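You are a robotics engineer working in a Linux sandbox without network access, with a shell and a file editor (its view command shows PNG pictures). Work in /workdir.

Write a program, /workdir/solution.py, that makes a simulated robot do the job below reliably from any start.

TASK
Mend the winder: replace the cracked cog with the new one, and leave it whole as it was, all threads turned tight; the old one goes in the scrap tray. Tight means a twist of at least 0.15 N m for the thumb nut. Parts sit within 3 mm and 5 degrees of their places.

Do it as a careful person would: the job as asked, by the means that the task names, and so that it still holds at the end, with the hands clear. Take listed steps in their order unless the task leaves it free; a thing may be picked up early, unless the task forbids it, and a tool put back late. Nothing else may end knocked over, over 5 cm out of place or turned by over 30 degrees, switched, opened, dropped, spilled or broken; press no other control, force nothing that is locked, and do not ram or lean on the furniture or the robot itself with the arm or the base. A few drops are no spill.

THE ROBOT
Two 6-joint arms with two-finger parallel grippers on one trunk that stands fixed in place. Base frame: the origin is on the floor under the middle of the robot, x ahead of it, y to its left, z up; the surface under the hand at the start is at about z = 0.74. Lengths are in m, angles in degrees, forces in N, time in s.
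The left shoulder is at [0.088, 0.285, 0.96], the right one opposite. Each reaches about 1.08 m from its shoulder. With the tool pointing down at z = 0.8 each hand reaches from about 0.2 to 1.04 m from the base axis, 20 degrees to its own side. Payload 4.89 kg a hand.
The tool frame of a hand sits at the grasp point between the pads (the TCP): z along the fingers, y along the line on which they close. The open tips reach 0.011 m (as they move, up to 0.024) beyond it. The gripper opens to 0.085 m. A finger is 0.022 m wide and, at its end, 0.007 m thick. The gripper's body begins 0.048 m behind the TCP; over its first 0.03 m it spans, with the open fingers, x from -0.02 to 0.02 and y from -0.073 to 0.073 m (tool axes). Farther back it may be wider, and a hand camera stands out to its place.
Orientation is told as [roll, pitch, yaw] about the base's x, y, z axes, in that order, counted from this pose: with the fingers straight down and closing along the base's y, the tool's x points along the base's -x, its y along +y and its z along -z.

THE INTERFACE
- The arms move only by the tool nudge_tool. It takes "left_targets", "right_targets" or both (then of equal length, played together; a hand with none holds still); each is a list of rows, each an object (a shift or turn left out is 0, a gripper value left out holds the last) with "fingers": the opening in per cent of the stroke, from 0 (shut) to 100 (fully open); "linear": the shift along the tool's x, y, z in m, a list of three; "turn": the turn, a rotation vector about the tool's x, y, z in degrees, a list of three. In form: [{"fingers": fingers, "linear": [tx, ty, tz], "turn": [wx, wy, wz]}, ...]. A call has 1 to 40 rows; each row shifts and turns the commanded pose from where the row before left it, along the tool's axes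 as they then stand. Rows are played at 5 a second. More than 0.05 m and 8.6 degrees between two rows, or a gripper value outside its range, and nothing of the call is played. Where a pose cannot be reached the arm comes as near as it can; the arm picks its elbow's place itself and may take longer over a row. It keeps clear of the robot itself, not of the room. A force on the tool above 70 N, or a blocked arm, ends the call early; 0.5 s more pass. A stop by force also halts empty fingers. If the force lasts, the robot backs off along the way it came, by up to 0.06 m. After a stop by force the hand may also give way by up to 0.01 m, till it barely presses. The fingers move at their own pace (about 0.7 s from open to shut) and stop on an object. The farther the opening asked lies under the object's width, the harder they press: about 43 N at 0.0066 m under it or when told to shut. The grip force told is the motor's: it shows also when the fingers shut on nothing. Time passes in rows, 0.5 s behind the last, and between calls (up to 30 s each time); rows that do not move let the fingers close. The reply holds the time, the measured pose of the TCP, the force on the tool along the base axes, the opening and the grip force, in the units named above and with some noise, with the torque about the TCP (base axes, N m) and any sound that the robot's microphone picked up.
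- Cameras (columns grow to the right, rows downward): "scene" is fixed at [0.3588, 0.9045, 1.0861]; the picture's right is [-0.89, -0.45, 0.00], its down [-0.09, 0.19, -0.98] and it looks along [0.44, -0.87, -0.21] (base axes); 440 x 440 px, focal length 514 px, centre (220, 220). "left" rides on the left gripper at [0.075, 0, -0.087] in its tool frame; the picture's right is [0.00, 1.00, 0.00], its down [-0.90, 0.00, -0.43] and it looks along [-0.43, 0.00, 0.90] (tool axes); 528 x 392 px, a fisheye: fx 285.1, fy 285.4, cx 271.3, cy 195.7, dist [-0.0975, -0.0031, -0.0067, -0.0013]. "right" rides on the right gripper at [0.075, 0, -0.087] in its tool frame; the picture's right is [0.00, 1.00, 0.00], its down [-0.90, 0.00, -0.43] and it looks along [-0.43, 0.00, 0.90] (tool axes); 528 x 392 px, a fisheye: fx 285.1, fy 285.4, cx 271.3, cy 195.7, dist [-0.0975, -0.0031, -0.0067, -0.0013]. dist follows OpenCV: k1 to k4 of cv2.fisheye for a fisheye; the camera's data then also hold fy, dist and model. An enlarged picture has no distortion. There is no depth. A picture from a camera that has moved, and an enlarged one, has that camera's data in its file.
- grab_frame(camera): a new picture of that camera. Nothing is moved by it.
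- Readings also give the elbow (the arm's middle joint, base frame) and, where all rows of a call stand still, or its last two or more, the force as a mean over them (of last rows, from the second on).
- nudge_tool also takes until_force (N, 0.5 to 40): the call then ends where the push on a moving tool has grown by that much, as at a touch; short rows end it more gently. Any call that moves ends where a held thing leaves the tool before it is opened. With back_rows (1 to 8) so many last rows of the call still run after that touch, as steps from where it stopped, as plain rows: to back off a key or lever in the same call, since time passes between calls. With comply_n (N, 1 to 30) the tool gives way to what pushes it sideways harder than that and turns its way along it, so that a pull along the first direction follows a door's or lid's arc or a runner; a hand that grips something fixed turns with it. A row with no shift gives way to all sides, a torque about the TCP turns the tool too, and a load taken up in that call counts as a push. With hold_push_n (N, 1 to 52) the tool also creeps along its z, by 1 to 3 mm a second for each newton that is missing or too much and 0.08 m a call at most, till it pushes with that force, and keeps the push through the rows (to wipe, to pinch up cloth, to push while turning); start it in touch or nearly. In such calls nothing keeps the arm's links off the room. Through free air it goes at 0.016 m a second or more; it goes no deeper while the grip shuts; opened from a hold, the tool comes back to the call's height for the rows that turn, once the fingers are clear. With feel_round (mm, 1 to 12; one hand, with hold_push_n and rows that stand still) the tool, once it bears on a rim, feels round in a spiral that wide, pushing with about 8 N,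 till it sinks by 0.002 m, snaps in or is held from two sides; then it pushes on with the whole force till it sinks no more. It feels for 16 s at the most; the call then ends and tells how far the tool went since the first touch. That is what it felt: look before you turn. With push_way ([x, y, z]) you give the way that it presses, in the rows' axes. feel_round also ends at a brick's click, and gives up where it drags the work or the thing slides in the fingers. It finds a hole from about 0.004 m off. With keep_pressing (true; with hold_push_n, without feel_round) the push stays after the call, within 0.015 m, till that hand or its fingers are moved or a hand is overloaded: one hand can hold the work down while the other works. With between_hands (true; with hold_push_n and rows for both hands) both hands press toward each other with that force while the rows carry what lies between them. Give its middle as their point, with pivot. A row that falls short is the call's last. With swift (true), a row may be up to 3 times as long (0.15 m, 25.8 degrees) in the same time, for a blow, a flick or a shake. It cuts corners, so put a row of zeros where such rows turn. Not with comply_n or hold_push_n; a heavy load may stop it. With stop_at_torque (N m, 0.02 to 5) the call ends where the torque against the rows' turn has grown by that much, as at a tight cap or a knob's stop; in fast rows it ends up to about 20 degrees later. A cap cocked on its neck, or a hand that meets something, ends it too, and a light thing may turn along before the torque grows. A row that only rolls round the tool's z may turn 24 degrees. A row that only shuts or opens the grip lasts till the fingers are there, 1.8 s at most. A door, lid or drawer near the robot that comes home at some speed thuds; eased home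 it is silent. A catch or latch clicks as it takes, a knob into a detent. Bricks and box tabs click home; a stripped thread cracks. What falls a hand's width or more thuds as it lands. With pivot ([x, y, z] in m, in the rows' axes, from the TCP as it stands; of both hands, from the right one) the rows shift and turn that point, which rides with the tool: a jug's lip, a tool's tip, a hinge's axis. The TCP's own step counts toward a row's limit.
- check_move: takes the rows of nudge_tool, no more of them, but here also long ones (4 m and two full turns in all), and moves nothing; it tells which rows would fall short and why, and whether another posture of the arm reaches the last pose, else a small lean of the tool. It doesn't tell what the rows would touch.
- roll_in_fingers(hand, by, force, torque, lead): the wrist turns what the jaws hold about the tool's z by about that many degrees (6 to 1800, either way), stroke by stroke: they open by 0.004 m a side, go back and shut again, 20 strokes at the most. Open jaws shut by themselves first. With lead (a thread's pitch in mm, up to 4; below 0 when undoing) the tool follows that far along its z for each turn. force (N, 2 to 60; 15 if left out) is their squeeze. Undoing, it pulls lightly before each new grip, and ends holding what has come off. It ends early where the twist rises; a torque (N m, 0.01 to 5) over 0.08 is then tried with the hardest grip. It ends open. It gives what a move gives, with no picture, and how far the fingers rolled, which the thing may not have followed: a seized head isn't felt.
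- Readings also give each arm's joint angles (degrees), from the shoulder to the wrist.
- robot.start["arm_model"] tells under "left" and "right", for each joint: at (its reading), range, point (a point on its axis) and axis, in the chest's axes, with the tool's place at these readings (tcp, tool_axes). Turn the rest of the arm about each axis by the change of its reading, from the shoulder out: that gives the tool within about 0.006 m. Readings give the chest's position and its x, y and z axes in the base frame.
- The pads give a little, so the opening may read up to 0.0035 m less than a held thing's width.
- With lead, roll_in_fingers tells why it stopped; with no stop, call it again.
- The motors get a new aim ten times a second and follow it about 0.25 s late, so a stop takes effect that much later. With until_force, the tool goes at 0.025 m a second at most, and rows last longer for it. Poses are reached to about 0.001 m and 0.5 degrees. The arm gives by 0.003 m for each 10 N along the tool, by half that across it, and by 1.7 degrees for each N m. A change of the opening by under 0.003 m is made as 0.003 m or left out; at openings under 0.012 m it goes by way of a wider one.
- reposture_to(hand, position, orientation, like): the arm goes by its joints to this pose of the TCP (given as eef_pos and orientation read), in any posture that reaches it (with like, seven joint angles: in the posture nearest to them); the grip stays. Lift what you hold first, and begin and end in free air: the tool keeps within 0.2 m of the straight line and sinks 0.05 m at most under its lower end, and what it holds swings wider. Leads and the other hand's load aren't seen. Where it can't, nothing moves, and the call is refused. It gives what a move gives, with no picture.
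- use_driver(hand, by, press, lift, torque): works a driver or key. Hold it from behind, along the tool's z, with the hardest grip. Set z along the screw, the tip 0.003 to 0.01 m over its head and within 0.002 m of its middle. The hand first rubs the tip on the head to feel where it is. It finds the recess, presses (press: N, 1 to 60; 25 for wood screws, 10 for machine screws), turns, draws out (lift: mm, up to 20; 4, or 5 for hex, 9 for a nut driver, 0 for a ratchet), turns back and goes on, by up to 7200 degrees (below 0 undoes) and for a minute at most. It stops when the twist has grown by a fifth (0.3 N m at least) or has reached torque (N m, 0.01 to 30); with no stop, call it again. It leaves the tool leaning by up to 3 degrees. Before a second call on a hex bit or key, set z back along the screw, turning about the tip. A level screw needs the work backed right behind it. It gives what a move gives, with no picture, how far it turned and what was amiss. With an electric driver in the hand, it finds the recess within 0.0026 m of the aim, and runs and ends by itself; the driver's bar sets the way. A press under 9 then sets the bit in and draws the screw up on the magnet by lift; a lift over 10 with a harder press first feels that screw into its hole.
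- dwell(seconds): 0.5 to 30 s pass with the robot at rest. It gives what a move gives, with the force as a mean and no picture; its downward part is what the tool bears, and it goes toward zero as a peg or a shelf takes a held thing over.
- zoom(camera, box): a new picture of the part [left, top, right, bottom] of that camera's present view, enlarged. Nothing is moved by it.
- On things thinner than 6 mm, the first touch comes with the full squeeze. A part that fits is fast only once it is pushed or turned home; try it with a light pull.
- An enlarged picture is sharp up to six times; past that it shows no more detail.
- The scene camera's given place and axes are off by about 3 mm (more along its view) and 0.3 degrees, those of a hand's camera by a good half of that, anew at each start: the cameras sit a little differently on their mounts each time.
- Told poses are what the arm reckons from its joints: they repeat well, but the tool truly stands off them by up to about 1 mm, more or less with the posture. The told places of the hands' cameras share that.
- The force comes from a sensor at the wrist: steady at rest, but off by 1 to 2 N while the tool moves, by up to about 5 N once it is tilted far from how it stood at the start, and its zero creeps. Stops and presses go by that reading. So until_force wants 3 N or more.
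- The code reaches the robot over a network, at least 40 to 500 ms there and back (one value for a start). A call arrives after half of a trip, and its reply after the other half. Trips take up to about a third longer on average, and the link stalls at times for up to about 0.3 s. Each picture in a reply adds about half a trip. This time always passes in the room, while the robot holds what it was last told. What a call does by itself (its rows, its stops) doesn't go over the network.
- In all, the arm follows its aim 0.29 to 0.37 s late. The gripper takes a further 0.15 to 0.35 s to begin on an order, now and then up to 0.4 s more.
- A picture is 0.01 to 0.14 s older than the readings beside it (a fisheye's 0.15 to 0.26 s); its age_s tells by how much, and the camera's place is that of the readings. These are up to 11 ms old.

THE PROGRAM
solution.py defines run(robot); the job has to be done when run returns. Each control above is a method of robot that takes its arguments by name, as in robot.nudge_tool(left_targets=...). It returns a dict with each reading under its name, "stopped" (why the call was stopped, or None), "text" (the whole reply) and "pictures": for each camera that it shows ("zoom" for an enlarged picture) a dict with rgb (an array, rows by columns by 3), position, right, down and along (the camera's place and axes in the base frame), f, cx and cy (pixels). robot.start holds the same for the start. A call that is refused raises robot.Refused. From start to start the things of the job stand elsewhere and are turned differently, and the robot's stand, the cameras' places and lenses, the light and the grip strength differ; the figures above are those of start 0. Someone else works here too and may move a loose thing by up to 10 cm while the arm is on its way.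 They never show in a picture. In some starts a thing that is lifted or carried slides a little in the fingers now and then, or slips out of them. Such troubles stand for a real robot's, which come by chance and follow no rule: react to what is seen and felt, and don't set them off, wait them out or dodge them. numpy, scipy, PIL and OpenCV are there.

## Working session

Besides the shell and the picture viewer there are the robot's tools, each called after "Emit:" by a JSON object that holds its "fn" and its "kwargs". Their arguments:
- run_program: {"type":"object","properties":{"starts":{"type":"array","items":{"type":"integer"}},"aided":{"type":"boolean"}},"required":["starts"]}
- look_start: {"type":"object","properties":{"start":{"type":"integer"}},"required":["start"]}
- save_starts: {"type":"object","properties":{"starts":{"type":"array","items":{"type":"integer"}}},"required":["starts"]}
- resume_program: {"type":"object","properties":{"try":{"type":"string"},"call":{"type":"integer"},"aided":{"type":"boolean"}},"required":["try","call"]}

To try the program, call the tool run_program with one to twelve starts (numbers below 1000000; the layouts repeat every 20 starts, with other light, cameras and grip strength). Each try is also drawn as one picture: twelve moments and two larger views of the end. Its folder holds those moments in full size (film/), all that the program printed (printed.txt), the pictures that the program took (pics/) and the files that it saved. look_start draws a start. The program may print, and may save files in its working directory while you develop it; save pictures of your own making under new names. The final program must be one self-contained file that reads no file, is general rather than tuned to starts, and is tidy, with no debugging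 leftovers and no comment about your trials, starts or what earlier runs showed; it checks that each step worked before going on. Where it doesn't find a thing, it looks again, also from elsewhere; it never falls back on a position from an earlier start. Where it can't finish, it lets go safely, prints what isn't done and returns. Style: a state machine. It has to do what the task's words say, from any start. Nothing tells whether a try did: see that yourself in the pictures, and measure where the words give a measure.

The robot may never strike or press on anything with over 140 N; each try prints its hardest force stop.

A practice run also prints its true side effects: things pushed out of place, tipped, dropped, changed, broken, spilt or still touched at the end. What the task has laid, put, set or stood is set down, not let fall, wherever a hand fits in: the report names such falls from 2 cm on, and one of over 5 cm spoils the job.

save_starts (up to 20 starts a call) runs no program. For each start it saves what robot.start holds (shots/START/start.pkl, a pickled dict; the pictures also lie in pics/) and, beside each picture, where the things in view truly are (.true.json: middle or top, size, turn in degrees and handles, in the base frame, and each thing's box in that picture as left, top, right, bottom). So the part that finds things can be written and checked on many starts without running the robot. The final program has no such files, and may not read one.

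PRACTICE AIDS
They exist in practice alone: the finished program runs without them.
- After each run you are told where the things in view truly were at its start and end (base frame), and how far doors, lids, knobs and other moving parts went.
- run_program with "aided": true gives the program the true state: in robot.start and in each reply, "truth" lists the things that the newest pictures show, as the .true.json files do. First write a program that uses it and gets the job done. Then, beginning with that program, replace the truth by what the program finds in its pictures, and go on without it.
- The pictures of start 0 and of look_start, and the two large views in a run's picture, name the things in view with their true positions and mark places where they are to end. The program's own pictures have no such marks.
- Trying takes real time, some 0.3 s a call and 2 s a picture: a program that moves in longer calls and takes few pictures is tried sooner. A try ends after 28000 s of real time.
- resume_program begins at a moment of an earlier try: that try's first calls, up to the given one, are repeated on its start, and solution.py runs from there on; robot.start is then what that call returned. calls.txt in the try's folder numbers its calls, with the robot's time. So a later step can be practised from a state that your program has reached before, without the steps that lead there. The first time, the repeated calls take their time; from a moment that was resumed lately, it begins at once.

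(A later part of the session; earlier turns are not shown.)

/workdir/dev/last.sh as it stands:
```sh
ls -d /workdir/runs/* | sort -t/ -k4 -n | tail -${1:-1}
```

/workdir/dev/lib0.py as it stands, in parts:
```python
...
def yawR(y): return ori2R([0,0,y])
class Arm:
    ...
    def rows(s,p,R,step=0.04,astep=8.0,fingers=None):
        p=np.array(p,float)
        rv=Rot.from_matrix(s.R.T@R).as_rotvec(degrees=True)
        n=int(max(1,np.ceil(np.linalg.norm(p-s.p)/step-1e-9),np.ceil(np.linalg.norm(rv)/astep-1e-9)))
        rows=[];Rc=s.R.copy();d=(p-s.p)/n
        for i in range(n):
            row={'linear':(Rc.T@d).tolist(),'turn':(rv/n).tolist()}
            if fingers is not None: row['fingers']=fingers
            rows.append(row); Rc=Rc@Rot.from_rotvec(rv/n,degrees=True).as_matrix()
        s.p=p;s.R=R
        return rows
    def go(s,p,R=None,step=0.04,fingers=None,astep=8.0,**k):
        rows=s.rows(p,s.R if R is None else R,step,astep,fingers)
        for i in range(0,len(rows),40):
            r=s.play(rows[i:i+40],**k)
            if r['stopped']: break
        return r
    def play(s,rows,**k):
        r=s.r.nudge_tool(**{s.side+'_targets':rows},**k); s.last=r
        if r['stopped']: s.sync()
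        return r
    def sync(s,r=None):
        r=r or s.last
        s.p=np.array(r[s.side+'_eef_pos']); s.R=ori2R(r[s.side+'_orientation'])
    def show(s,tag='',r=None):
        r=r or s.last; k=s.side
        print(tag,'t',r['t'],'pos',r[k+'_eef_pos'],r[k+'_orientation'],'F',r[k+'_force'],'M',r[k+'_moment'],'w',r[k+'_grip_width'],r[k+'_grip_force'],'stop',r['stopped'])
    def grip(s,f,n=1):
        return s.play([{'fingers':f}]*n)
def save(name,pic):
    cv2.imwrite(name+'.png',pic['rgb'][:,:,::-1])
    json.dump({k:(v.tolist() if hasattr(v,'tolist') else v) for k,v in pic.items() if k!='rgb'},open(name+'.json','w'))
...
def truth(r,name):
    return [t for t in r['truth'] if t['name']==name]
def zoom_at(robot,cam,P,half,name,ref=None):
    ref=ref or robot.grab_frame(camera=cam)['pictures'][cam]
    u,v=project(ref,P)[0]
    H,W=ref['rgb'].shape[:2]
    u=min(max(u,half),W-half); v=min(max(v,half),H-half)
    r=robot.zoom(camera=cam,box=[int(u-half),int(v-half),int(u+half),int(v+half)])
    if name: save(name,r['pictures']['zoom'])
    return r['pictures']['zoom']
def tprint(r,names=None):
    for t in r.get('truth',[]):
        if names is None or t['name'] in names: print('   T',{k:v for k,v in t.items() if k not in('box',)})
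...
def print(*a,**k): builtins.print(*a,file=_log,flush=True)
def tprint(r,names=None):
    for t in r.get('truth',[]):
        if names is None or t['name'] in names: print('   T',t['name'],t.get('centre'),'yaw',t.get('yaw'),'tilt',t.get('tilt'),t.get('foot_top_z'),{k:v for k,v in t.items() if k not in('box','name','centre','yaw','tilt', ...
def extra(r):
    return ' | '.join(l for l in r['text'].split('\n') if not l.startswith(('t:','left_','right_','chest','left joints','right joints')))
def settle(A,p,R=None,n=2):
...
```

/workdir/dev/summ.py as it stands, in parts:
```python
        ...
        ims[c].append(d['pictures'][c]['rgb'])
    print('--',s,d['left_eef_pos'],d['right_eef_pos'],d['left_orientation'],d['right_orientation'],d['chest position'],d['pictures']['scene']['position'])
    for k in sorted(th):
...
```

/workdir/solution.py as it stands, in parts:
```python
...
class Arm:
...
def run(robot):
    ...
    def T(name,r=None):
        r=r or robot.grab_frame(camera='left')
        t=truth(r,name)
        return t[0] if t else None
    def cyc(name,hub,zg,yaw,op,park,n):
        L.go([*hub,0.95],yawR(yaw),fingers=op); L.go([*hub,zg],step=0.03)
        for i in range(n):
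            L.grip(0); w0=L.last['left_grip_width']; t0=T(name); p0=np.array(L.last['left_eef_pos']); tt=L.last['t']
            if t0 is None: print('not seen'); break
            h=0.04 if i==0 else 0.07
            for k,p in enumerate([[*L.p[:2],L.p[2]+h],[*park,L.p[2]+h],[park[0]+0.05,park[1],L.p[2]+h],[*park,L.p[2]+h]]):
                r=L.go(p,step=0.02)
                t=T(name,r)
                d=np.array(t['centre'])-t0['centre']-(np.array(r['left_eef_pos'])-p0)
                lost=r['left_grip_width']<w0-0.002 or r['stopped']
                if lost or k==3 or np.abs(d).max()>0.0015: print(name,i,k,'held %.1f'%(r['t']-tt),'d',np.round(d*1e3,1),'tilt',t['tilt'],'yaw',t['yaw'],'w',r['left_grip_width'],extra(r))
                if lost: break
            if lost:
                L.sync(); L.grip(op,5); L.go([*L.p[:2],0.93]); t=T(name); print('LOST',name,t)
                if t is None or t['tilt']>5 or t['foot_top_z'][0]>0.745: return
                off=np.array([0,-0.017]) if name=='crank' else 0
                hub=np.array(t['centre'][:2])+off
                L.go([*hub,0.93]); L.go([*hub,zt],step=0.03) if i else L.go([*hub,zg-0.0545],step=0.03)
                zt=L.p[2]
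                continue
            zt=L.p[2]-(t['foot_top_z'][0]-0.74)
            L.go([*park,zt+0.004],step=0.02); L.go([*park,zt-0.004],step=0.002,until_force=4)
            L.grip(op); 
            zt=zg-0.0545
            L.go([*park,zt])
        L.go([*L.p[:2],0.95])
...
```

Emit:
{"fn": "run_program", "kwargs": {"starts": [0,1,2,3,4,5,6,7], "aided": true}}

```text
start 0: the program ran to its end; ended at 111 s after 73 calls; force stops 0; side effects: none; picture: runs/010_start0/film.png
truly, at the start (base frame, m): large gear middle [0.7, 0.29, 0.785], turned -90.0 degrees; cog middle [0.569, 0.102, 0.761], turned -102.0 degrees; gear cover middle [0.7, 0.26, 0.78], turned -90.0 degrees; yarn core middle [0.7, 0.212, 0.841], turned -90.0 degrees; thumb nut middle [0.7, 0.367, 0.79], turned -90.0 degrees; thumb nut middle [0.7, 0.154, 0.79], turned -90.0 degrees; crank middle [0.7, 0.307, 0.819], turned -90.0 degrees; cracked cog middle [0.7, 0.212, 0.785], turned -90.0 degrees; scrap top [0.738, -0.049, 0.744], turned -56.0 degrees; winder base middle [0.703, 0.243, 0.811], turned -90.0 degrees; scrap tray middle [0.738, -0.049, 0.752], turned -56.0 degrees
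truly, at the end (base frame, m): large gear middle [0.7, 0.29, 0.785], turned -90.0 degrees; cog middle [0.569, 0.102, 0.761], turned -102.0 degrees; gear cover middle [0.7, 0.26, 0.78], turned -90.0 degrees; yarn core middle [0.55, 0.4, 0.787], turned -81.0 degrees; thumb nut middle [0.7, 0.367, 0.79], turned -90.0 degrees; thumb nut middle [0.7, 0.154, 0.79], turned -90.0 degrees; crank middle [0.602, 0.38, 0.751], turned -103.0 degrees; cracked cog middle [0.7, 0.212, 0.785], turned -90.0 degrees; scrap top [0.738, -0.049, 0.744], turned -56.0 degrees; winder base middle [0.703, 0.243, 0.811], turned -90.0 degrees; leaflet middle [0.939, 0.281, 0.873], turned -92.0 degrees

start 1: the program ran to its end; ended at 191 s after 127 calls; force stops 0; side effects: none; picture: runs/010_start1/film.png
truly, at the start (base frame, m): large gear middle [0.65, 0.19, 0.785], turned -90.0 degrees; cog middle [0.541, -0.012, 0.761], turned -110.0 degrees; gear cover middle [0.65, 0.16, 0.78], turned -90.0 degrees; yarn core middle [0.65, 0.112, 0.841], turned -90.0 degrees; thumb nut middle [0.65, 0.267, 0.79], turned -90.0 degrees; thumb nut middle [0.65, 0.054, 0.79], turned -90.0 degrees; crank middle [0.65, 0.207, 0.819], turned -90.0 degrees; scrap top [0.675, -0.082, 0.744], turned 101.0 degrees; scrap tray middle [0.675, -0.082, 0.752], turned 101.0 degrees; leaflet middle [0.864, 0.023, 0.873], turned -90.0 degrees
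truly, at the end (base frame, m): large gear middle [0.65, 0.19, 0.785], turned -90.0 degrees; cog middle [0.541, -0.012, 0.761], turned -110.0 degrees; gear cover middle [0.65, 0.16, 0.78], turned -90.0 degrees; yarn core middle [0.501, 0.299, 0.787], turned -90.0 degrees; thumb nut middle [0.65, 0.267, 0.79], turned -90.0 degrees; thumb nut middle [0.65, 0.054, 0.79], turned -90.0 degrees; crank middle [0.551, 0.478, 0.764], turned -89.0 degrees; cracked cog middle [0.65, 0.112, 0.785], turned -90.0 degrees; scrap top [0.675, -0.082, 0.744], turned 101.0 degrees; winder base middle [0.653, 0.143, 0.811], turned -90.0 degrees

start 2: the program ran to its end; ended at 175 s after 127 calls; force stops 0; side effects: none; picture: runs/010_start2/film.png
truly, at the start (base frame, m): large gear middle [0.65, 0.14, 0.785], turned -90.0 degrees; cog middle [0.482, 0.136, 0.761], turned -85.0 degrees; gear cover middle [0.65, 0.11, 0.78], turned -90.0 degrees; yarn core middle [0.65, 0.062, 0.841], turned -90.0 degrees; thumb nut middle [0.65, 0.217, 0.79], turned -90.0 degrees; thumb nut middle [0.65, 0.004, 0.79], turned -90.0 degrees; crank middle [0.65, 0.157, 0.819], turned -90.0 degrees; scrap top [0.674, -0.224, 0.744], turned -120.0 degrees; scrap tray middle [0.674, -0.224, 0.752], turned -120.0 degrees; winder base middle [0.653, 0.093, 0.811], turned -90.0 degrees
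truly, at the end (base frame, m): large gear middle [0.65, 0.14, 0.785], turned -90.0 degrees; cog middle [0.482, 0.136, 0.761], turned -85.0 degrees; gear cover middle [0.65, 0.11, 0.78], turned -90.0 degrees; yarn core middle [0.502, 0.25, 0.787], turned -90.0 degrees; thumb nut middle [0.65, 0.217, 0.79], turned -90.0 degrees; thumb nut middle [0.65, 0.004, 0.79], turned -90.0 degrees; crank middle [0.55, 0.428, 0.764], turned -89.0 degrees; cracked cog middle [0.65, 0.062, 0.785], turned -90.0 degrees; scrap top [0.674, -0.224, 0.744], turned -120.0 degrees; winder base middle [0.653, 0.093, 0.811], turned -90.0 degrees; scrap tray middle [0.674, -0.224, 0.752], turned -120.0 degrees; leaflet middle [0.929, 0.202, 0.873], turned -89.0 degrees

start 3: the program ran to its end; ended at 165 s after 127 calls; force stops 0; side effects: none; picture: runs/010_start3/film.png
truly, at the start (base frame, m): large gear middle [0.75, 0.29, 0.785], turned -90.0 degrees; cog middle [0.751, 0.011, 0.761], turned 106.0 degrees; gear cover middle [0.75, 0.26, 0.78], turned -90.0 degrees; yarn core middle [0.75, 0.212, 0.841], turned -90.0 degrees; thumb nut middle [0.75, 0.367, 0.79], turned -90.0 degrees; thumb nut middle [0.75, 0.154, 0.79], turned -90.0 degrees; crank middle [0.75, 0.307, 0.819], turned -90.0 degrees; scrap top [0.86, -0.079, 0.744], turned -73.0 degrees; scrap tray middle [0.86, -0.079, 0.752], turned -73.0 degrees
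truly, at the end (base frame, m): large gear middle [0.749, 0.29, 0.785], turned -90.0 degrees; cog middle [0.751, 0.011, 0.761], turned 106.0 degrees; gear cover middle [0.75, 0.26, 0.78], turned -90.0 degrees; yarn core middle [0.601, 0.399, 0.787], turned -90.0 degrees; thumb nut middle [0.75, 0.367, 0.79], turned -90.0 degrees; thumb nut middle [0.75, 0.154, 0.79], turned -90.0 degrees; crank middle [0.65, 0.579, 0.764], turned -88.0 degrees; cracked cog middle [0.75, 0.212, 0.785], turned -90.0 degrees; scrap top [0.86, -0.079, 0.744], turned -73.0 degrees; winder base middle [0.753, 0.243, 0.811], turned -90.0 degrees

start 4: the program ran to its end; ended at 183 s after 127 calls; force stops 0; side effects: none; picture: runs/010_start4/film.png
truly, at the start (base frame, m): large gear middle [0.75, 0.14, 0.785], turned -90.0 degrees; cog middle [0.681, -0.099, 0.761], turned -5.0 degrees; gear cover middle [0.75, 0.11, 0.78], turned -90.0 degrees; yarn core middle [0.75, 0.062, 0.841], turned -90.0 degrees; thumb nut middle [0.75, 0.217, 0.79], turned -90.0 degrees; thumb nut middle [0.75, 0.004, 0.79], turned -90.0 degrees; crank middle [0.75, 0.157, 0.819], turned -90.0 degrees; cracked cog middle [0.75, 0.062, 0.785], turned -90.0 degrees; scrap top [0.652, -0.225, 0.744], turned -109.0 degrees; scrap tray middle [0.652, -0.225, 0.752], turned -109.0 degrees; winder base middle [0.753, 0.093, 0.811], turned -90.0 degrees
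truly, at the end (base frame, m): large gear middle [0.75, 0.14, 0.785], turned -90.0 degrees; cog middle [0.681, -0.099, 0.761], turned -5.0 degrees; gear cover middle [0.75, 0.11, 0.78], turned -90.0 degrees; yarn core middle [0.602, 0.25, 0.787], turned -97.0 degrees; thumb nut middle [0.75, 0.217, 0.79], turned -90.0 degrees; thumb nut middle [0.75, 0.004, 0.79], turned -90.0 degrees; crank middle [0.651, 0.427, 0.764], turned -92.0 degrees; cracked cog middle [0.75, 0.062, 0.785], turned -90.0 degrees; scrap top [0.652, -0.225, 0.744], turned -109.0 degrees; winder base middle [0.753, 0.093, 0.811], turned -90.0 degrees; scrap tray middle [0.652, -0.225, 0.752], turned -109.0 degrees; leaflet middle [1.027, 0.213, 0.873], turned -75.0 degrees

start 5: the program ran to its end; ended at 206 s after 127 calls; force stops 0; side effects: none; picture: runs/010_start5/film.png
truly, at the start (base frame, m): large gear middle [0.7, 0.29, 0.785], turned -90.0 degrees; cog middle [0.729, -0.019, 0.761], turned -164.0 degrees; gear cover middle [0.7, 0.26, 0.78], turned -90.0 degrees; yarn core middle [0.7, 0.212, 0.841], turned -90.0 degrees; thumb nut middle [0.7, 0.367, 0.79], turned -90.0 degrees; thumb nut middle [0.7, 0.154, 0.79], turned -90.0 degrees; crank middle [0.7, 0.307, 0.819], turned -90.0 degrees; cracked cog middle [0.7, 0.212, 0.785], turned -90.0 degrees; scrap top [0.598, 0.014, 0.744], turned -165.0 degrees; winder base middle [0.703, 0.243, 0.811], turned -90.0 degrees; scrap tray middle [0.598, 0.014, 0.752], turned -165.0 degrees
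truly, at the end (base frame, m): large gear middle [0.7, 0.29, 0.785], turned -90.0 degrees; cog middle [0.729, -0.019, 0.761], turned -164.0 degrees; gear cover middle [0.7, 0.26, 0.78], turned -90.0 degrees; yarn core middle [0.553, 0.4, 0.787], turned -90.0 degrees; thumb nut middle [0.7, 0.367, 0.79], turned -90.0 degrees; thumb nut middle [0.7, 0.154, 0.79], turned -90.0 degrees; crank middle [0.6, 0.577, 0.764], turned -90.0 degrees; cracked cog middle [0.7, 0.212, 0.785], turned -90.0 degrees; scrap top [0.598, 0.014, 0.744], turned -165.0 degrees; winder base middle [0.703, 0.243, 0.811], turned -90.0 degrees; scrap tray middle [0.598, 0.014, 0.752], turned -165.0 degrees

start 6: the program ran to its end; ended at 178 s after 127 calls; force stops 0; side effects: none; picture: runs/010_start6/film.png
truly, at the start (base frame, m): large gear middle [0.65, 0.14, 0.785], turned -90.0 degrees; cog middle [0.496, 0.054, 0.761], turned -61.0 degrees; gear cover middle [0.65, 0.11, 0.78], turned -90.0 degrees; yarn core middle [0.65, 0.062, 0.841], turned -90.0 degrees; thumb nut middle [0.65, 0.217, 0.79], turned -90.0 degrees; thumb nut middle [0.65, 0.004, 0.79], turned -90.0 degrees; crank middle [0.65, 0.157, 0.819], turned -90.0 degrees; cracked cog middle [0.65, 0.062, 0.785], turned -90.0 degrees; scrap top [0.626, -0.198, 0.744], turned 147.0 degrees; scrap tray middle [0.626, -0.198, 0.752], turned 147.0 degrees; winder base middle [0.653, 0.093, 0.811], turned -90.0 degrees; leaflet middle [0.928, 0.113, 0.873], turned -89.0 degrees
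truly, at the end (base frame, m): large gear middle [0.65, 0.14, 0.785], turned -90.0 degrees; cog middle [0.496, 0.054, 0.761], turned -61.0 degrees; gear cover middle [0.65, 0.11, 0.78], turned -90.0 degrees; yarn core middle [0.501, 0.25, 0.787], turned -90.0 degrees; thumb nut middle [0.65, 0.217, 0.79], turned -90.0 degrees; thumb nut middle [0.65, 0.004, 0.79], turned -90.0 degrees; crank middle [0.55, 0.429, 0.764], turned -90.0 degrees; cracked cog middle [0.65, 0.062, 0.785], turned -90.0 degrees; scrap top [0.626, -0.198, 0.744], turned 147.0 degrees; winder base middle [0.653, 0.093, 0.811], turned -90.0 degrees; scrap tray middle [0.626, -0.198, 0.752], turned 147.0 degrees

start 7: the program ran to its end; ended at 170 s after 125 calls; force stops 0; side effects: none; picture: runs/010_start7/film.png
truly, at the start (base frame, m): large gear middle [0.7, 0.09, 0.785], turned -90.0 degrees; cog middle [0.6, -0.173, 0.761], turned -151.0 degrees; gear cover middle [0.7, 0.06, 0.78], turned -90.0 degrees; yarn core middle [0.7, 0.012, 0.841], turned -90.0 degrees; thumb nut middle [0.7, 0.167, 0.79], turned -90.0 degrees; thumb nut middle [0.7, -0.046, 0.79], turned -90.0 degrees; crank middle [0.7, 0.107, 0.819], turned -90.0 degrees; scrap top [0.769, -0.297, 0.744], turned -90.0 degrees; winder base middle [0.703, 0.043, 0.811], turned -90.0 degrees; scrap tray middle [0.769, -0.297, 0.752], turned -90.0 degrees; leaflet middle [0.973, 0.061, 0.873], turned -100.0 degrees
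truly, at the end (base frame, m): large gear middle [0.699, 0.09, 0.785], turned -90.0 degrees; cog middle [0.6, -0.173, 0.761], turned -151.0 degrees; gear cover middle [0.7, 0.06, 0.78], turned -90.0 degrees; yarn core middle [0.549, 0.199, 0.787], turned -90.0 degrees; thumb nut middle [0.699, 0.167, 0.79], turned -90.0 degrees; thumb nut middle [0.7, -0.046, 0.79], turned -90.0 degrees; crank middle [0.63, 0.326, 0.751], turned -36.0 degrees; cracked cog middle [0.7, 0.012, 0.785], turned -90.0 degrees; scrap top [0.769, -0.297, 0.744], turned -90.0 degrees; winder base middle [0.703, 0.043, 0.811], turned -90.0 degrees; scrap tray middle [0.769, -0.297, 0.752], turned -90.0 degrees
```

```bash
cd /workdir; for d in $(sh dev/last.sh 8); do echo $d; cut -c1-230 $d/log.txt; done
```

```text
/workdir/runs/010_start0
crank 0 0 held 1.6 d [ -1.6  29.9 -37.9] tilt 71 yaw -91.0 w 0.0259 heard: pop
crank 0 1 held 2.5 d [-68.1  32.3 -91.2] tilt 91 yaw -90.0 w 0.0 stopped in row 1 (left hand): the held thing left the tool; the commanded pose is now the measured one
LOST crank {'name': 'crank', 'centre': [0.602, 0.38, 0.751], 'size': [0.061, 0.026, 0.048], 'yaw': -103.0, 'tilt': 90, 'foot_top_z': [0.734, 0.767]}
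yarn core 0 3 held 8.2 d [ 0.5 -0.4 -1.2] tilt 0 yaw -82.0 w 0.034 
yarn core 1 3 held 6.2 d [-0.9  0.5  0.4] tilt 0 yaw -82.0 w 0.034 
yarn core 2 3 held 6.1 d [-0.1  0.4 -0.3] tilt 0 yaw -82.0 w 0.034 
yarn core 3 3 held 6.1 d [-0.1  0.2 -0.4] tilt 0 yaw -81.0 w 0.034 
yarn core 4 3 held 6.1 d [ 0.2 -0.4 -0.4] tilt 0 yaw -81.0 w 0.034 
yarn core 5 3 held 6.2 d [ 0.3  0.4 -0.8] tilt 0 yaw -81.0 w 0.034 
/workdir/runs/010_start1
crank 0 3 held 8.4 d [0.4 0.3 0.5] tilt 0 yaw -90.0 w 0.026 
crank 1 3 held 6.0 d [ 0.5 -0.1 -0.2] tilt 0 yaw -89.0 w 0.026 
crank 2 3 held 6.0 d [-0.2 -0.2 -0. ] tilt 0 yaw -89.0 w 0.026 
crank 3 3 held 6.1 d [-0.4 -0.3  0.1] tilt 0 yaw -89.0 w 0.026 
crank 4 3 held 6.3 d [-0.9 -0.2  0.1] tilt 0 yaw -89.0 w 0.026 
crank 5 3 held 6.1 d [-0.2 -0.3 -0.3] tilt 0 yaw -89.0 w 0.026 
yarn core 0 3 held 8.1 d [-0.1  0.2  0.1] tilt 0 yaw -90.0 w 0.0345 
yarn core 1 3 held 6.1 d [-0.4  0.1  0.9] tilt 0 yaw -90.0 w 0.034 
yarn core 2 3 held 6.2 d [-0.3 -0.8 -0.3] tilt 0 yaw -90.0 w 0.0345 
yarn core 3 3 held 6.0 d [-0.4 -0.7  0.4] tilt 0 yaw -90.0 w 0.0345 
yarn core 4 3 held 6.2 d [-0.5  0.1 -0. ] tilt 0 yaw -90.0 w 0.0345 
yarn core 5 3 held 6.0 d [-0.9  0.1  0.5] tilt 0 yaw -90.0 w 0.034 
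/workdir/runs/010_start2
crank 0 3 held 7.7 d [0.3 0.2 0.1] tilt 0 yaw -90.0 w 0.026 
crank 1 3 held 5.3 d [-0.4  0.1 -0.2] tilt 0 yaw -88.0 w 0.026 
crank 2 3 held 5.3 d [0.1 0.3 0.2] tilt 0 yaw -89.0 w 0.026 
crank 3 3 held 5.4 d [ 0.   0.  -0.2] tilt 0 yaw -89.0 w 0.026 
crank 4 3 held 5.3 d [-0.7 -0.2  0.2] tilt 0 yaw -88.0 w 0.026 
crank 5 3 held 5.4 d [-0.4 -0.7  0.3] tilt 0 yaw -89.0 w 0.026 
yarn core 0 3 held 7.4 d [-0.3 -0.6  0.7] tilt 0 yaw -90.0 w 0.0344 
yarn core 1 3 held 5.3 d [0.1 0.  0.3] tilt 0 yaw -90.0 w 0.0344 
yarn core 2 3 held 5.4 d [0.1 1.  0.5] tilt 0 yaw -90.0 w 0.0344 
yarn core 3 3 held 5.5 d [ 0.9 -0.1 -0.5] tilt 0 yaw -90.0 w 0.0344 
yarn core 4 3 held 5.3 d [-0.1  0.4  0.6] tilt 0 yaw -90.0 w 0.0344 
yarn core 5 3 held 5.3 d [ 0.2 -0.1  0.1] tilt 0 yaw -90.0 w 0.0344 
/workdir/runs/010_start3
crank 0 3 held 7.4 d [ 0.7  0.1 -0.2] tilt 0 yaw -90.0 w 0.0259 
crank 1 3 held 5.0 d [-0.4 -0.5 -0.3] tilt 0 yaw -89.0 w 0.0259 
crank 2 3 held 5.2 d [0.  0.1 0.2] tilt 0 yaw -88.0 w 0.0259 
crank 3 3 held 5.0 d [ 0.3  0.2 -0.2] tilt 0 yaw -87.0 w 0.0259 
crank 4 3 held 5.1 d [ 0.1 -0.1  0.2] tilt 0 yaw -88.0 w 0.0259 
crank 5 3 held 5.1 d [-1.   0.2  0. ] tilt 0 yaw -88.0 w 0.0259 
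yarn core 0 3 held 7.0 d [ 0.   0.1 -0.5] tilt 1 yaw -90.0 w 0.034 
yarn core 1 3 held 5.0 d [-0.3  0.5 -1.1] tilt 0 yaw -90.0 w 0.0344 
yarn core 2 3 held 5.1 d [ 0.6 -0.5 -0.8] tilt 0 yaw -90.0 w 0.0344 
yarn core 3 3 held 5.0 d [0.7 0.  0.1] tilt 0 yaw -90.0 w 0.0344 
yarn core 4 3 held 5.0 d [-0.2 -0.6 -0.5] tilt 0 yaw -90.0 w 0.0344 
yarn core 5 3 held 5.0 d [-0.3 -0.2 -0.3] tilt 0 yaw -90.0 w 0.0344 
/workdir/runs/010_start4
crank 0 3 held 8.2 d [ 0.9 -0.4  0.3] tilt 0 yaw -90.0 w 0.026 
crank 1 3 held 5.8 d [-0.1  0.3  0.1] tilt 0 yaw -91.0 w 0.026 
crank 2 3 held 6.1 d [-0.2  0.3  0.2] tilt 0 yaw -91.0 w 0.026 
crank 3 3 held 5.8 d [-0.2 -0.1 -0.1] tilt 0 yaw -92.0 w 0.026 
crank 4 3 held 5.8 d [-0.8  0.5 -0. ] tilt 0 yaw -92.0 w 0.026 
crank 5 3 held 5.9 d [-0.1  0.2 -0. ] tilt 0 yaw -92.0 w 0.026 
yarn core 0 3 held 7.8 d [ 0.1 -0.2  0.4] tilt 0 yaw -90.0 w 0.034 
yarn core 1 3 held 5.9 d [ 0.1 -0.7 -1.5] tilt 0 yaw -97.0 w 0.034 
yarn core 2 3 held 5.9 d [-0.3 -0.2 -0.5] tilt 0 yaw -97.0 w 0.034 
yarn core 3 3 held 5.9 d [-0.3  1.2 -0.2] tilt 0 yaw -97.0 w 0.034 
yarn core 4 3 held 5.9 d [-0.6 -0.3  0.9] tilt 0 yaw -97.0 w 0.034 
yarn core 5 3 held 5.9 d [-0.2  0.8 -0.3] tilt 0 yaw -97.0 w 0.034 
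/workdir/runs/010_start5
crank 0 3 held 9.1 d [0.  0.7 0.4] tilt 0 yaw -90.0 w 0.0258 
crank 1 3 held 6.6 d [ 0.  -0.7  0.7] tilt 0 yaw -89.0 w 0.0258 
crank 2 3 held 6.8 d [-0.3  0.7  0. ] tilt 0 yaw -89.0 w 0.0258 
crank 3 3 held 6.7 d [0.2 0.  0.3] tilt 0 yaw -90.0 w 0.0258 
crank 4 3 held 6.6 d [-0.3 -0.8  0.1] tilt 0 yaw -90.0 w 0.0258 
crank 5 3 held 6.6 d [-0.3  0.8 -0.2] tilt 0 yaw -90.0 w 0.0258 
yarn core 0 3 held 8.7 d [0.  0.  0.7] tilt 0 yaw -90.0 w 0.0343 
yarn core 1 3 held 6.8 d [-0.6 -0.2  0.6] tilt 0 yaw -90.0 w 0.0343 
yarn core 2 3 held 6.7 d [0.6 0.1 0.7] tilt 0 yaw -90.0 w 0.0343 
yarn core 3 3 held 6.6 d [-0.4  0.3 -0.6] tilt 0 yaw -90.0 w 0.0343 
yarn core 4 3 held 6.6 d [-0.4  0.4  0.4] tilt 0 yaw -90.0 w 0.0343 
yarn core 5 3 held 6.7 d [-0.3 -0.3 -0.4] tilt 0 yaw -90.0 w 0.0343 
/workdir/runs/010_start6
crank 0 3 held 7.9 d [0.4 0.  0.2] tilt 0 yaw -90.0 w 0.026 
crank 1 3 held 5.6 d [-0.1  0.4 -0.2] tilt 0 yaw -90.0 w 0.026 
crank 2 3 held 5.4 d [ 0.  -0.2 -0.2] tilt 0 yaw -89.0 w 0.026 
crank 3 3 held 5.5 d [-0.3 -0.1 -0.4] tilt 0 yaw -90.0 w 0.026 
crank 4 3 held 5.4 d [0.2 0.1 0.2] tilt 0 yaw -90.0 w 0.026 
crank 5 3 held 5.5 d [-0.6 -0.6  0.6] tilt 0 yaw -90.0 w 0.026 
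yarn core 0 3 held 7.4 d [ 0.3 -0.7  0.9] tilt 0 yaw -90.0 w 0.0344 
yarn core 1 3 held 5.5 d [ 0.7 -0.6  0.2] tilt 0 yaw -90.0 w 0.0344 
yarn core 2 3 held 5.5 d [-0.2 -0.2  0.6] tilt 0 yaw -90.0 w 0.0344 
yarn core 3 3 held 5.5 d [-0.2  0.5  0.6] tilt 0 yaw -90.0 w 0.0344 
yarn core 4 3 held 5.4 d [-0.2  0.2  0.5] tilt 0 yaw -90.0 w 0.0344 
yarn core 5 3 held 5.5 d [-0.6  0.1  0.6] tilt 0 yaw -90.0 w 0.0344 
/workdir/runs/010_start7
crank 0 3 held 7.9 d [0.4 0.3 0.6] tilt 0 yaw -90.0 w 0.026 
crank 1 3 held 5.5 d [0.3 0.  0.2] tilt 0 yaw -89.0 w 0.026 
crank 2 3 held 5.5 d [-0.3  0.4  0.6] tilt 0 yaw -89.0 w 0.026 
crank 3 3 held 5.5 d [-0.2 -0.9 -0. ] tilt 0 yaw -88.0 w 0.026 
crank 4 3 held 5.4 d [ 0.7  0.7 -0.3] tilt 0 yaw -88.0 w 0.026 
crank 5 3 held 5.6 d [ 31.  -50.6 -82.6] tilt 89 yaw -36.0 w 0.0 stopped in row 3 (left hand): the held thing left the tool; the commanded pose is now the measured one
LOST crank {'name': 'crank', 'centre': [0.63, 0.326, 0.751], 'size': [0.061, 0.026, 0.048], 'yaw': -36.0, 'tilt': 90, 'foot_top_z': [0.734, 0.767]}
yarn core 0 3 held 7.6 d [-0.3 -0.7  0.5] tilt 0 yaw -90.0 w 0.0343 
yarn core 1 3 held 5.4 d [ 0.5  0.8 -0.4] tilt 0 yaw -90.0 w 0.0343 
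yarn core 2 3 held 5.5 d [-0.1  0.1 -0.9] tilt 0 yaw -90.0 w 0.0343 
yarn core 3 3 held 5.5 d [-0.2  0.4 -0.1] tilt 0 yaw -90.0 w 0.0343 
yarn core 4 3 held 5.5 d [0.5 0.  1. ] tilt 0 yaw -90.0 w 0.0343 
yarn core 5 3 held 5.5 d [-0.8  0.1 -0.9] tilt 0 yaw -90.0 w 0.0343 
```

```bash
cd /workdir; cat > dev/e8.py <<'E'
def run(robot):
    L=Arm(robot,'left'); Rr=Arm(robot,'right')
    c=np.array(truth(robot.start,'gear cover')[0]['centre'])*[1,1,0]
    Rr.go([0.5,-0.45,1.05])
    P=lambda x,y,z: c+[x,y,z]
    def pic(n):
        r=robot.grab_frame(camera='left'); save(n,r['pictures']['left']); return r
    L.go(P(0,0.03,0.95),yawR(-90),fingers=60)
    def err(): return np.round((np.array(L.last['left_eef_pos'])-L.p)*1e3,1).tolist(), L.last['left_orientation']
    print('e',err())
    for ax in range(3):
        out=[]
        for s in [1]*5+[-1]*5:
            d=np.zeros(3); d[ax]=s*0.0003; L.go(L.p+d); out.append(err()[0][ax])
        print(ax,out)
    for i in range(3):
        L.play([{}]*3); print('wait',err())
    def move(name,src,zg,yaw,op,dst,lift,drop):
        L.go([*src[:2],max(L.p[2],zg+0.06)]); L.go(L.p,yawR(yaw),fingers=op); L.go([*src[:2],zg],step=0.03); settle(L,[*src[:2],zg]); L.grip(0)
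        put(name,dst,lift,drop,op)
    def put(name,dst,lift,drop,op):
        z=L.p[2]
        L.go(L.p+[0,0,lift],step=0.01); L.go([*dst[:2],L.p[2]]); L.go([*dst[:2],z-drop+0.004],step=0.02)
        L.go(L.p-[0,0,0.012],step=0.002,until_force=4); L.grip(op); L.go([*L.p[:2],0.9]); tprint(pic('x'),[name])
    move('crank',P(0,0.03,0),0.822,-90,60,P(-0.12,0.22,0),0.02,0.055)
    move('yarn core',P(0,-0.048,0),0.86,0,80,P(-0.14,0.12,0),0.02,0.054)
    for k,(y,py) in enumerate([(0.1065,0.04),(-0.1065,-0.04)]):
        L.go(P(0,y,0.88),yawR(-90),fingers=45)
        L.go(P(0,y,0.8095),step=0.02); settle(L,P(0,y,0.8095))
        for s in range(18):
            rows=[{'fingers':0}]+[{'turn':[0,0,-22.5],'linear':[0,0,-0.0000625]}]*8
            r=L.play(rows); L.R=yawR(90); L.p=L.p+[0,0,0.0005]
            if s<3 or s>9: L.show(f'stroke {s}')
            if s>=10:
                p=L.p.copy()
                r=L.go(p+[0,0,0.004],step=0.001,until_force=4); L.show(' pull'); print(extra(r)[:60])
                tprint(pic('x'),['thumb nut'])
                if not r['stopped']: break
                L.go(p,yawR(90))
            L.play([{'fingers':42}]+[{'turn':[0,0,22.5]}]*8); L.R=yawR(-90)
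        L.go(L.p+[0,0,0.005]); L.go(L.p,yawR(0))
        put('thumb nut',P(-0.11,py,0),0.001,L.p[2]-0.7645,45)
    move('gear cover',P(0,-0.002,0),0.798,-90,80,P(0,0.3,0),0.04,0.036)
    tr=np.array(truth(robot.start,'scrap tray')[0]['centre'])
    move('cracked cog',P(0,-0.048,0),0.808,0,45,tr,0.04,0.02)
E
cat dev/lib0.py dev/e8.py > solution.py
```

```text
(no output)
```

Emit:
{"fn": "run_program", "kwargs": {"starts": [1], "aided": true}}

```text
start 1: the program ran to its end; ended at 348 s after 179 calls; force stops 0; side effects: none; picture: runs/011_start1/film.png
truly, at the start (base frame, m): large gear middle [0.65, 0.19, 0.785], turned -90.0 degrees; cog middle [0.541, -0.012, 0.761], turned -110.0 degrees; gear cover middle [0.65, 0.16, 0.78], turned -90.0 degrees; yarn core middle [0.65, 0.112, 0.841], turned -90.0 degrees; thumb nut middle [0.65, 0.267, 0.79], turned -90.0 degrees; thumb nut middle [0.65, 0.054, 0.79], turned -90.0 degrees; crank middle [0.65, 0.207, 0.819], turned -90.0 degrees; scrap top [0.675, -0.082, 0.744], turned 101.0 degrees; scrap tray middle [0.675, -0.082, 0.752], turned 101.0 degrees; leaflet middle [0.864, 0.023, 0.873], turned -90.0 degrees
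truly, at the end (base frame, m): large gear middle [0.651, 0.19, 0.785], turned -90.0 degrees; cog middle [0.541, -0.012, 0.761], turned -110.0 degrees; gear cover middle [0.65, 0.462, 0.744], turned -90.0 degrees; yarn core middle [0.511, 0.28, 0.787], turned -90.0 degrees; thumb nut middle [0.542, 0.2, 0.745], turned 5.0 degrees; thumb nut middle [0.542, 0.122, 0.745], turned 22.0 degrees; cracked cog middle [0.677, -0.082, 0.765], turned -90.0 degrees; scrap top [0.675, -0.082, 0.744], turned 101.0 degrees; scrap tray middle [0.675, -0.082, 0.752], turned 101.0 degrees; leaflet middle [0.864, 0.023, 0.873], turned -90.0 degrees; winder base middle [0.655, 0.143, 0.811], turned -90.0 degrees
```

```bash
cd /workdir; cd $(sh dev/last.sh); pwd; sed 's/stop stopped in row \([0-9]*\).*/STOP \1/' log.txt; tail -2 calls.txt
```

```text
/workdir/runs/011_start1
e ([-0.4, -0.4, -0.2], [-0.2, -0.1, -90.2])
0 [-0.8, -1.1, -0.1, -0.3, -0.6, -0.3, 0.0, 0.3, -0.7, -0.4]
1 [0.3, 0.0, -0.3, 0.3, -0.1, 0.2, 0.5, 0.0, 0.4, 0.7]
2 [-0.3, 0.5, 0.2, -0.1, -0.4, -0.1, 0.2, 0.5, -0.2, 0.1]
wait ([-0.7, 0.5, 0.1], [-0.2, -0.1, -90.1])
wait ([-0.7, 0.5, 0.1], [-0.2, -0.1, -90.1])
wait ([-0.7, 0.5, 0.1], [-0.2, -0.1, -90.1])
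   T crank [0.531, 0.398, 0.764] yaw -90.0 tilt 0 [0.74, 0.788] 
   T yarn core [0.511, 0.28, 0.787] yaw -90.0 tilt 0 [0.74, 0.835] 
stroke 0 t 92.7 pos [0.6491, 0.2681, 0.8102] [0.2, -0.1, 90.0] F [-4.6, 4.5, 1.4] M [0.25, 0.19, -0.03] w 0.0248 40.9 stop None
stroke 1 t 99.3 pos [0.6492, 0.2682, 0.8108] [0.3, -0.2, 90.0] F [-3.7, 3.8, -0.3] M [0.19, -0.03, -0.03] w 0.0248 40.7 stop None
stroke 2 t 105.9 pos [0.6493, 0.2681, 0.8117] [0.3, -0.2, 89.4] F [-2.8, 5.2, -0.3] M [0.15, 0.18, -0.03] w 0.0248 41.6 stop None
stroke 10 t 159.3 pos [0.6493, 0.2683, 0.8181] [0.3, -0.1, 89.8] F [-3.5, 4.2, -0.3] M [0.31, 0.14, -0.04] w 0.0248 41.3 stop None
 pull t 160.9 pos [0.6493, 0.2682, 0.8181] [0.3, -0.2, 90.1] F [-1.4, 1.7, 0.2] M [0.15, 0.07, -0.05] w 0.0248 40.4 STOP 4
stopped in row 4 (left hand): the force on the tool changed 
   T thumb nut [0.65, 0.267, 0.795] yaw 93.0 tilt 0 [0.79, 0.8] 
   T thumb nut [0.65, 0.054, 0.79] yaw -90.0 tilt 0 [0.785, 0.794] 
stroke 11 t 169.2 pos [0.6501, 0.2685, 0.8156] [-0.1, -0.6, 89.5] F [-5.3, 11.8, 2.7] M [0.29, 0.17, -0.06] w 0.0248 41.0 stop None
 pull t 170.6 pos [0.6501, 0.2682, 0.8156] [-0.2, -0.4, 89.7] F [0.0, -1.0, 0.3] M [-0.05, -0.04, -0.03] w 0.0248 40.3 STOP 3
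stopped in row 3 (left hand): the force on the tool changed 
   T thumb nut [0.651, 0.266, 0.796] yaw -86.0 tilt 0 [0.791, 0.8] 
   T thumb nut [0.65, 0.053, 0.79] yaw -90.0 tilt 0 [0.785, 0.794] 
stroke 12 t 178.4 pos [0.6502, 0.2651, 0.816] [0.1, -0.1, 90.2] F [-1.2, -4.0, 0.1] M [-0.1, 0.06, 0.0] w 0.0248 40.5 stop None
 pull t 180.1 pos [0.6503, 0.2667, 0.8197] [0.0, -0.3, 89.9] F [0.0, -0.5, -0.6] M [0.08, 0.01, -0.02] w 0.0248 41.1 stop None

   T thumb nut [0.651, 0.268, 0.8] yaw 95.0 tilt 0 [0.795, 0.805] 
   T thumb nut [0.65, 0.053, 0.79] yaw -90.0 tilt 0 [0.785, 0.794] 
   T thumb nut [0.542, 0.2, 0.745] yaw 5.0 tilt 0 [0.74, 0.749] 
   T thumb nut [0.65, 0.053, 0.79] yaw -90.0 tilt 0 [0.785, 0.794] 
stroke 0 t 204.6 pos [0.6495, 0.0524, 0.8106] [0.0, 0.0, 90.4] F [0.2, -4.6, 0.2] M [0.02, 0.25, -0.04] w 0.0248 41.0 stop None
stroke 1 t 210.9 pos [0.6496, 0.0526, 0.8114] [0.1, -0.3, 90.6] F [-0.4, -4.0, 0.1] M [-0.13, 0.19, -0.04] w 0.0248 41.1 stop None
stroke 2 t 217.5 pos [0.6495, 0.0525, 0.812] [0.2, -0.1, 90.3] F [-0.3, -5.2, 0.3] M [0.15, 0.05, -0.03] w 0.0248 41.0 stop None
stroke 10 t 268.9 pos [0.6492, 0.0524, 0.8184] [0.2, -0.1, 90.4] F [-1.1, -3.9, 0.5] M [0.01, 0.24, -0.01] w 0.0248 40.5 stop None
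 pull t 270.3 pos [0.6492, 0.0524, 0.8184] [0.2, -0.1, 90.4] F [0.9, -0.4, 0.5] M [-0.03, 0.2, 0.02] w 0.0248 40.3 STOP 3
stopped in row 3 (left hand): the force on the tool changed 
   T thumb nut [0.542, 0.2, 0.745] yaw 5.0 tilt 0 [0.74, 0.749] 
   T thumb nut [0.65, 0.053, 0.795] yaw 94.0 tilt 0 [0.79, 0.8] 
stroke 11 t 278.6 pos [0.6494, 0.052, 0.8155] [0.1, 0.2, 89.7] F [-1.4, -7.9, 0.3] M [-0.07, 0.23, -0.02] w 0.0248 41.0 stop None
 pull t 280.0 pos [0.6494, 0.052, 0.8155] [0.1, 0.1, 89.7] F [-0.7, -4.5, -0.2] M [-0.06, 0.24, -0.02] w 0.0248 41.2 STOP 3
stopped in row 3 (left hand): the force on the tool changed 
   T thumb nut [0.542, 0.2, 0.745] yaw 5.0 tilt 0 [0.74, 0.749] 
   T thumb nut [0.65, 0.053, 0.796] yaw -86.0 tilt 0 [0.791, 0.8] 
stroke 12 t 288.1 pos [0.6513, 0.055, 0.8162] [-0.3, 0.2, 90.3] F [1.7, -2.9, 0.1] M [-0.13, -0.02, -0.01] w 0.0232 40.9 stop None
 pull t 289.8 pos [0.6513, 0.0562, 0.8201] [-0.3, -0.1, 90.3] F [0.4, -0.3, -1.0] M [0.05, 0.05, -0.01] w 0.0232 40.7 stop None

   T thumb nut [0.542, 0.2, 0.745] yaw 5.0 tilt 0 [0.74, 0.749] 
   T thumb nut [0.652, 0.056, 0.8] yaw 111.0 tilt 1 [0.795, 0.805] 
   T thumb nut [0.542, 0.2, 0.745] yaw 5.0 tilt 0 [0.74, 0.749] 
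   T thumb nut [0.542, 0.122, 0.745] yaw 22.0 tilt 0 [0.74, 0.749] 
   T gear cover [0.65, 0.462, 0.744] yaw -90.0 tilt 0 [0.74, 0.749] 
   T cracked cog [0.677, -0.082, 0.765] yaw -90.0 tilt 0 [0.744, 0.786] 
178 347.3 s nudge_tool
179 347.6 s grab_frame
```

```bash
cd /workdir; python3 - <<'E'
s=open('dev/lib0.py').read()
s=s.replace("""            row={'linear':(Rc.T@d).tolist(),'turn':(rv/n).tolist()}
            if fingers is not None: row['fingers']=fingers
            rows.append(row); Rc=Rc@Rot.from_rotvec(rv/n,degrees=True).as_matrix()
        s.p=p;s.R=R
""","""            lin=np.round(Rc.T@(s.p+d*(i+1)-pc),4); tu=np.round(Rot.from_matrix(Rc.T@s.R@Rot.from_rotvec(rv*(i+1)/n,degrees=True).as_matrix()).as_rotvec(degrees=True),2)
            row={'linear':lin.tolist(),'turn':tu.tolist()}
            if fingers is not None: row['fingers']=fingers
            rows.append(row); pc=pc+Rc@lin; Rc=Rc@Rot.from_rotvec(tu,degrees=True).as_matrix()
        s.p=pc;s.R=Rc
""").replace("rows=[];Rc=s.R.copy();","rows=[];pc=s.p.copy();Rc=s.R.copy();")
s=s.replace("""        if r['stopped']: s.sync()
""","""        if r['stopped']:
            if "row's line" in r['stopped']: s.p=np.array([*s.p[:2],r[s.side+'_eef_pos'][2]])
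            else: s.sync()
""")
s+='''
rng=np.random.default_rng(0)
def fine(A,p,tol=0.00025,n=8):
    p=np.array(p,float); R=A.R
    for i in range(n):
        e=p-np.array(A.last[A.side+'_eef_pos'])
        if np.hypot(e[0],e[1])<tol and abs(e[2])<0.0007: break
        A.go(A.p+e*[1,1,abs(e[2])>0.0005],R@Rot.from_rotvec([*rng.uniform(-.12,.12,2),0],degrees=True).as_matrix() if i>1 else R)
    return i
'''
open('dev/lib0.py','w').write(s)
E
cat > dev/e9.py <<'E'
def run(robot):
    L=Arm(robot,'left')
    def pic(n):
        r=robot.grab_frame(camera='left'); save(n,r['pictures']['left']); return r
    def scan(c,z0,z1,offs,f=6):
        for dx,dy in offs:
            p=np.array([c[0]+dx/1e3,c[1]+dy/1e3,z0]); L.go(p); k=fine(L,p); q=np.array(L.last['left_eef_pos'])
            L.go([*L.p[:2],z1],step=0.002,until_force=f); r=L.last
            print(f'ins {dx} {dy} tries {k} at',np.round((q[:2]-c[:2])*1e3,1),'end',np.round((np.array(r['left_eef_pos'])-[*c[:2],0])*1e3,1),r['left_force'],extra(r)[:14])
            L.go([*L.p[:2],z0],step=0.01)
    O=[(0,0),(1,0),(2,0),(3,0),(-1,0),(-2,0),(-3,0),(0,-1),(0,-2),(0,-3),(0,1),(0,2),(0,3)]
    L.go([0.541,-0.012,0.87],yawR(0),fingers=45)
    L.go([0.541,-0.012,0.784],step=0.02); fine(L,[0.541,-0.012,0.784]); L.grip(0); L.show('grip cog')
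    L.go([0.541,-0.012,0.84]); L.go([0.6515,0.112,0.84]); 
    r=pic('e0'); tprint(r,['cog','large gear','winder base'])
    scan([0.6515,0.112],0.832,0.802,O)
    r=pic('e2'); tprint(r,['cog','large gear','winder base'])
    L.go([0.6515,0.112,0.832]); fine(L,[0.6515,0.112,0.832])
    L.go(L.p-[0,0,0.03],step=0.002,until_force=10); L.show('final')
    L.grip(45); L.go(L.p+[0,0,0.06]); r=pic('e3'); tprint(r,['cog','large gear'])
    zoom_at(robot,'left',[0.65,0.122,0.78],50,'e4',r['pictures']['left'])
    L.go([0.65,0.46,0.86],yawR(-90),fingers=80)
    L.go([0.65,0.46,0.763],step=0.02); fine(L,[0.65,0.46,0.763]); L.grip(0); L.show('grip cover')
    L.go([0.65,0.46,0.84]); L.go([0.651,0.158,0.84]); r=pic('e5'); tprint(r,['gear cover'])
    scan([0.651,0.158],0.834,0.793,O)
    r=pic('e6'); tprint(r,['gear cover','cog','large gear','winder base'])
    L.go([0.651,0.158,0.834]); fine(L,[0.651,0.158,0.834])
    L.go(L.p-[0,0,0.042],step=0.002,until_force=10); L.show('final')
    L.grip(80); L.go(L.p+[0,0,0.06]); r=pic('e7'); tprint(r,['cog','large gear','gear cover'])
E
cat dev/lib0.py dev/e9.py > solution.py
```

```text
(no output)
```

Emit:
{"fn": "resume_program", "kwargs": {"try": "011_start1", "call": 178, "aided": true}}

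```text
start 1: the program ran to its end; ended at 678 s after 271 calls; force stops 0; side effects: none; picture: runs/012_start1/film.png
truly, at the start (base frame, m): large gear middle [0.65, 0.19, 0.785], turned -90.0 degrees; cog middle [0.541, -0.012, 0.761], turned -110.0 degrees; gear cover middle [0.65, 0.16, 0.78], turned -90.0 degrees; yarn core middle [0.65, 0.112, 0.841], turned -90.0 degrees; thumb nut middle [0.65, 0.267, 0.79], turned -90.0 degrees; thumb nut middle [0.65, 0.054, 0.79], turned -90.0 degrees; crank middle [0.65, 0.207, 0.819], turned -90.0 degrees; scrap top [0.675, -0.082, 0.744], turned 101.0 degrees; scrap tray middle [0.675, -0.082, 0.752], turned 101.0 degrees; leaflet middle [0.864, 0.023, 0.873], turned -90.0 degrees
truly, at the end (base frame, m): large gear middle [0.651, 0.195, 0.785], turned -90.0 degrees; cog middle [0.651, 0.117, 0.785], turned -113.0 degrees; gear cover middle [0.652, 0.16, 0.81], turned -90.0 degrees; yarn core middle [0.511, 0.28, 0.787], turned -90.0 degrees; thumb nut middle [0.542, 0.2, 0.745], turned 5.0 degrees; thumb nut middle [0.542, 0.122, 0.745], turned 22.0 degrees; crank middle [0.531, 0.398, 0.764], turned -90.0 degrees; cracked cog middle [0.677, -0.082, 0.765], turned -90.0 degrees; scrap top [0.675, -0.082, 0.744], turned 101.0 degrees; winder base middle [0.654, 0.148, 0.811], turned -90.0 degrees; leaflet middle [0.864, 0.023, 0.873], turned -90.0 degrees; scrap tray middle [0.675, -0.082, 0.752], turned 101.0 degrees
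```

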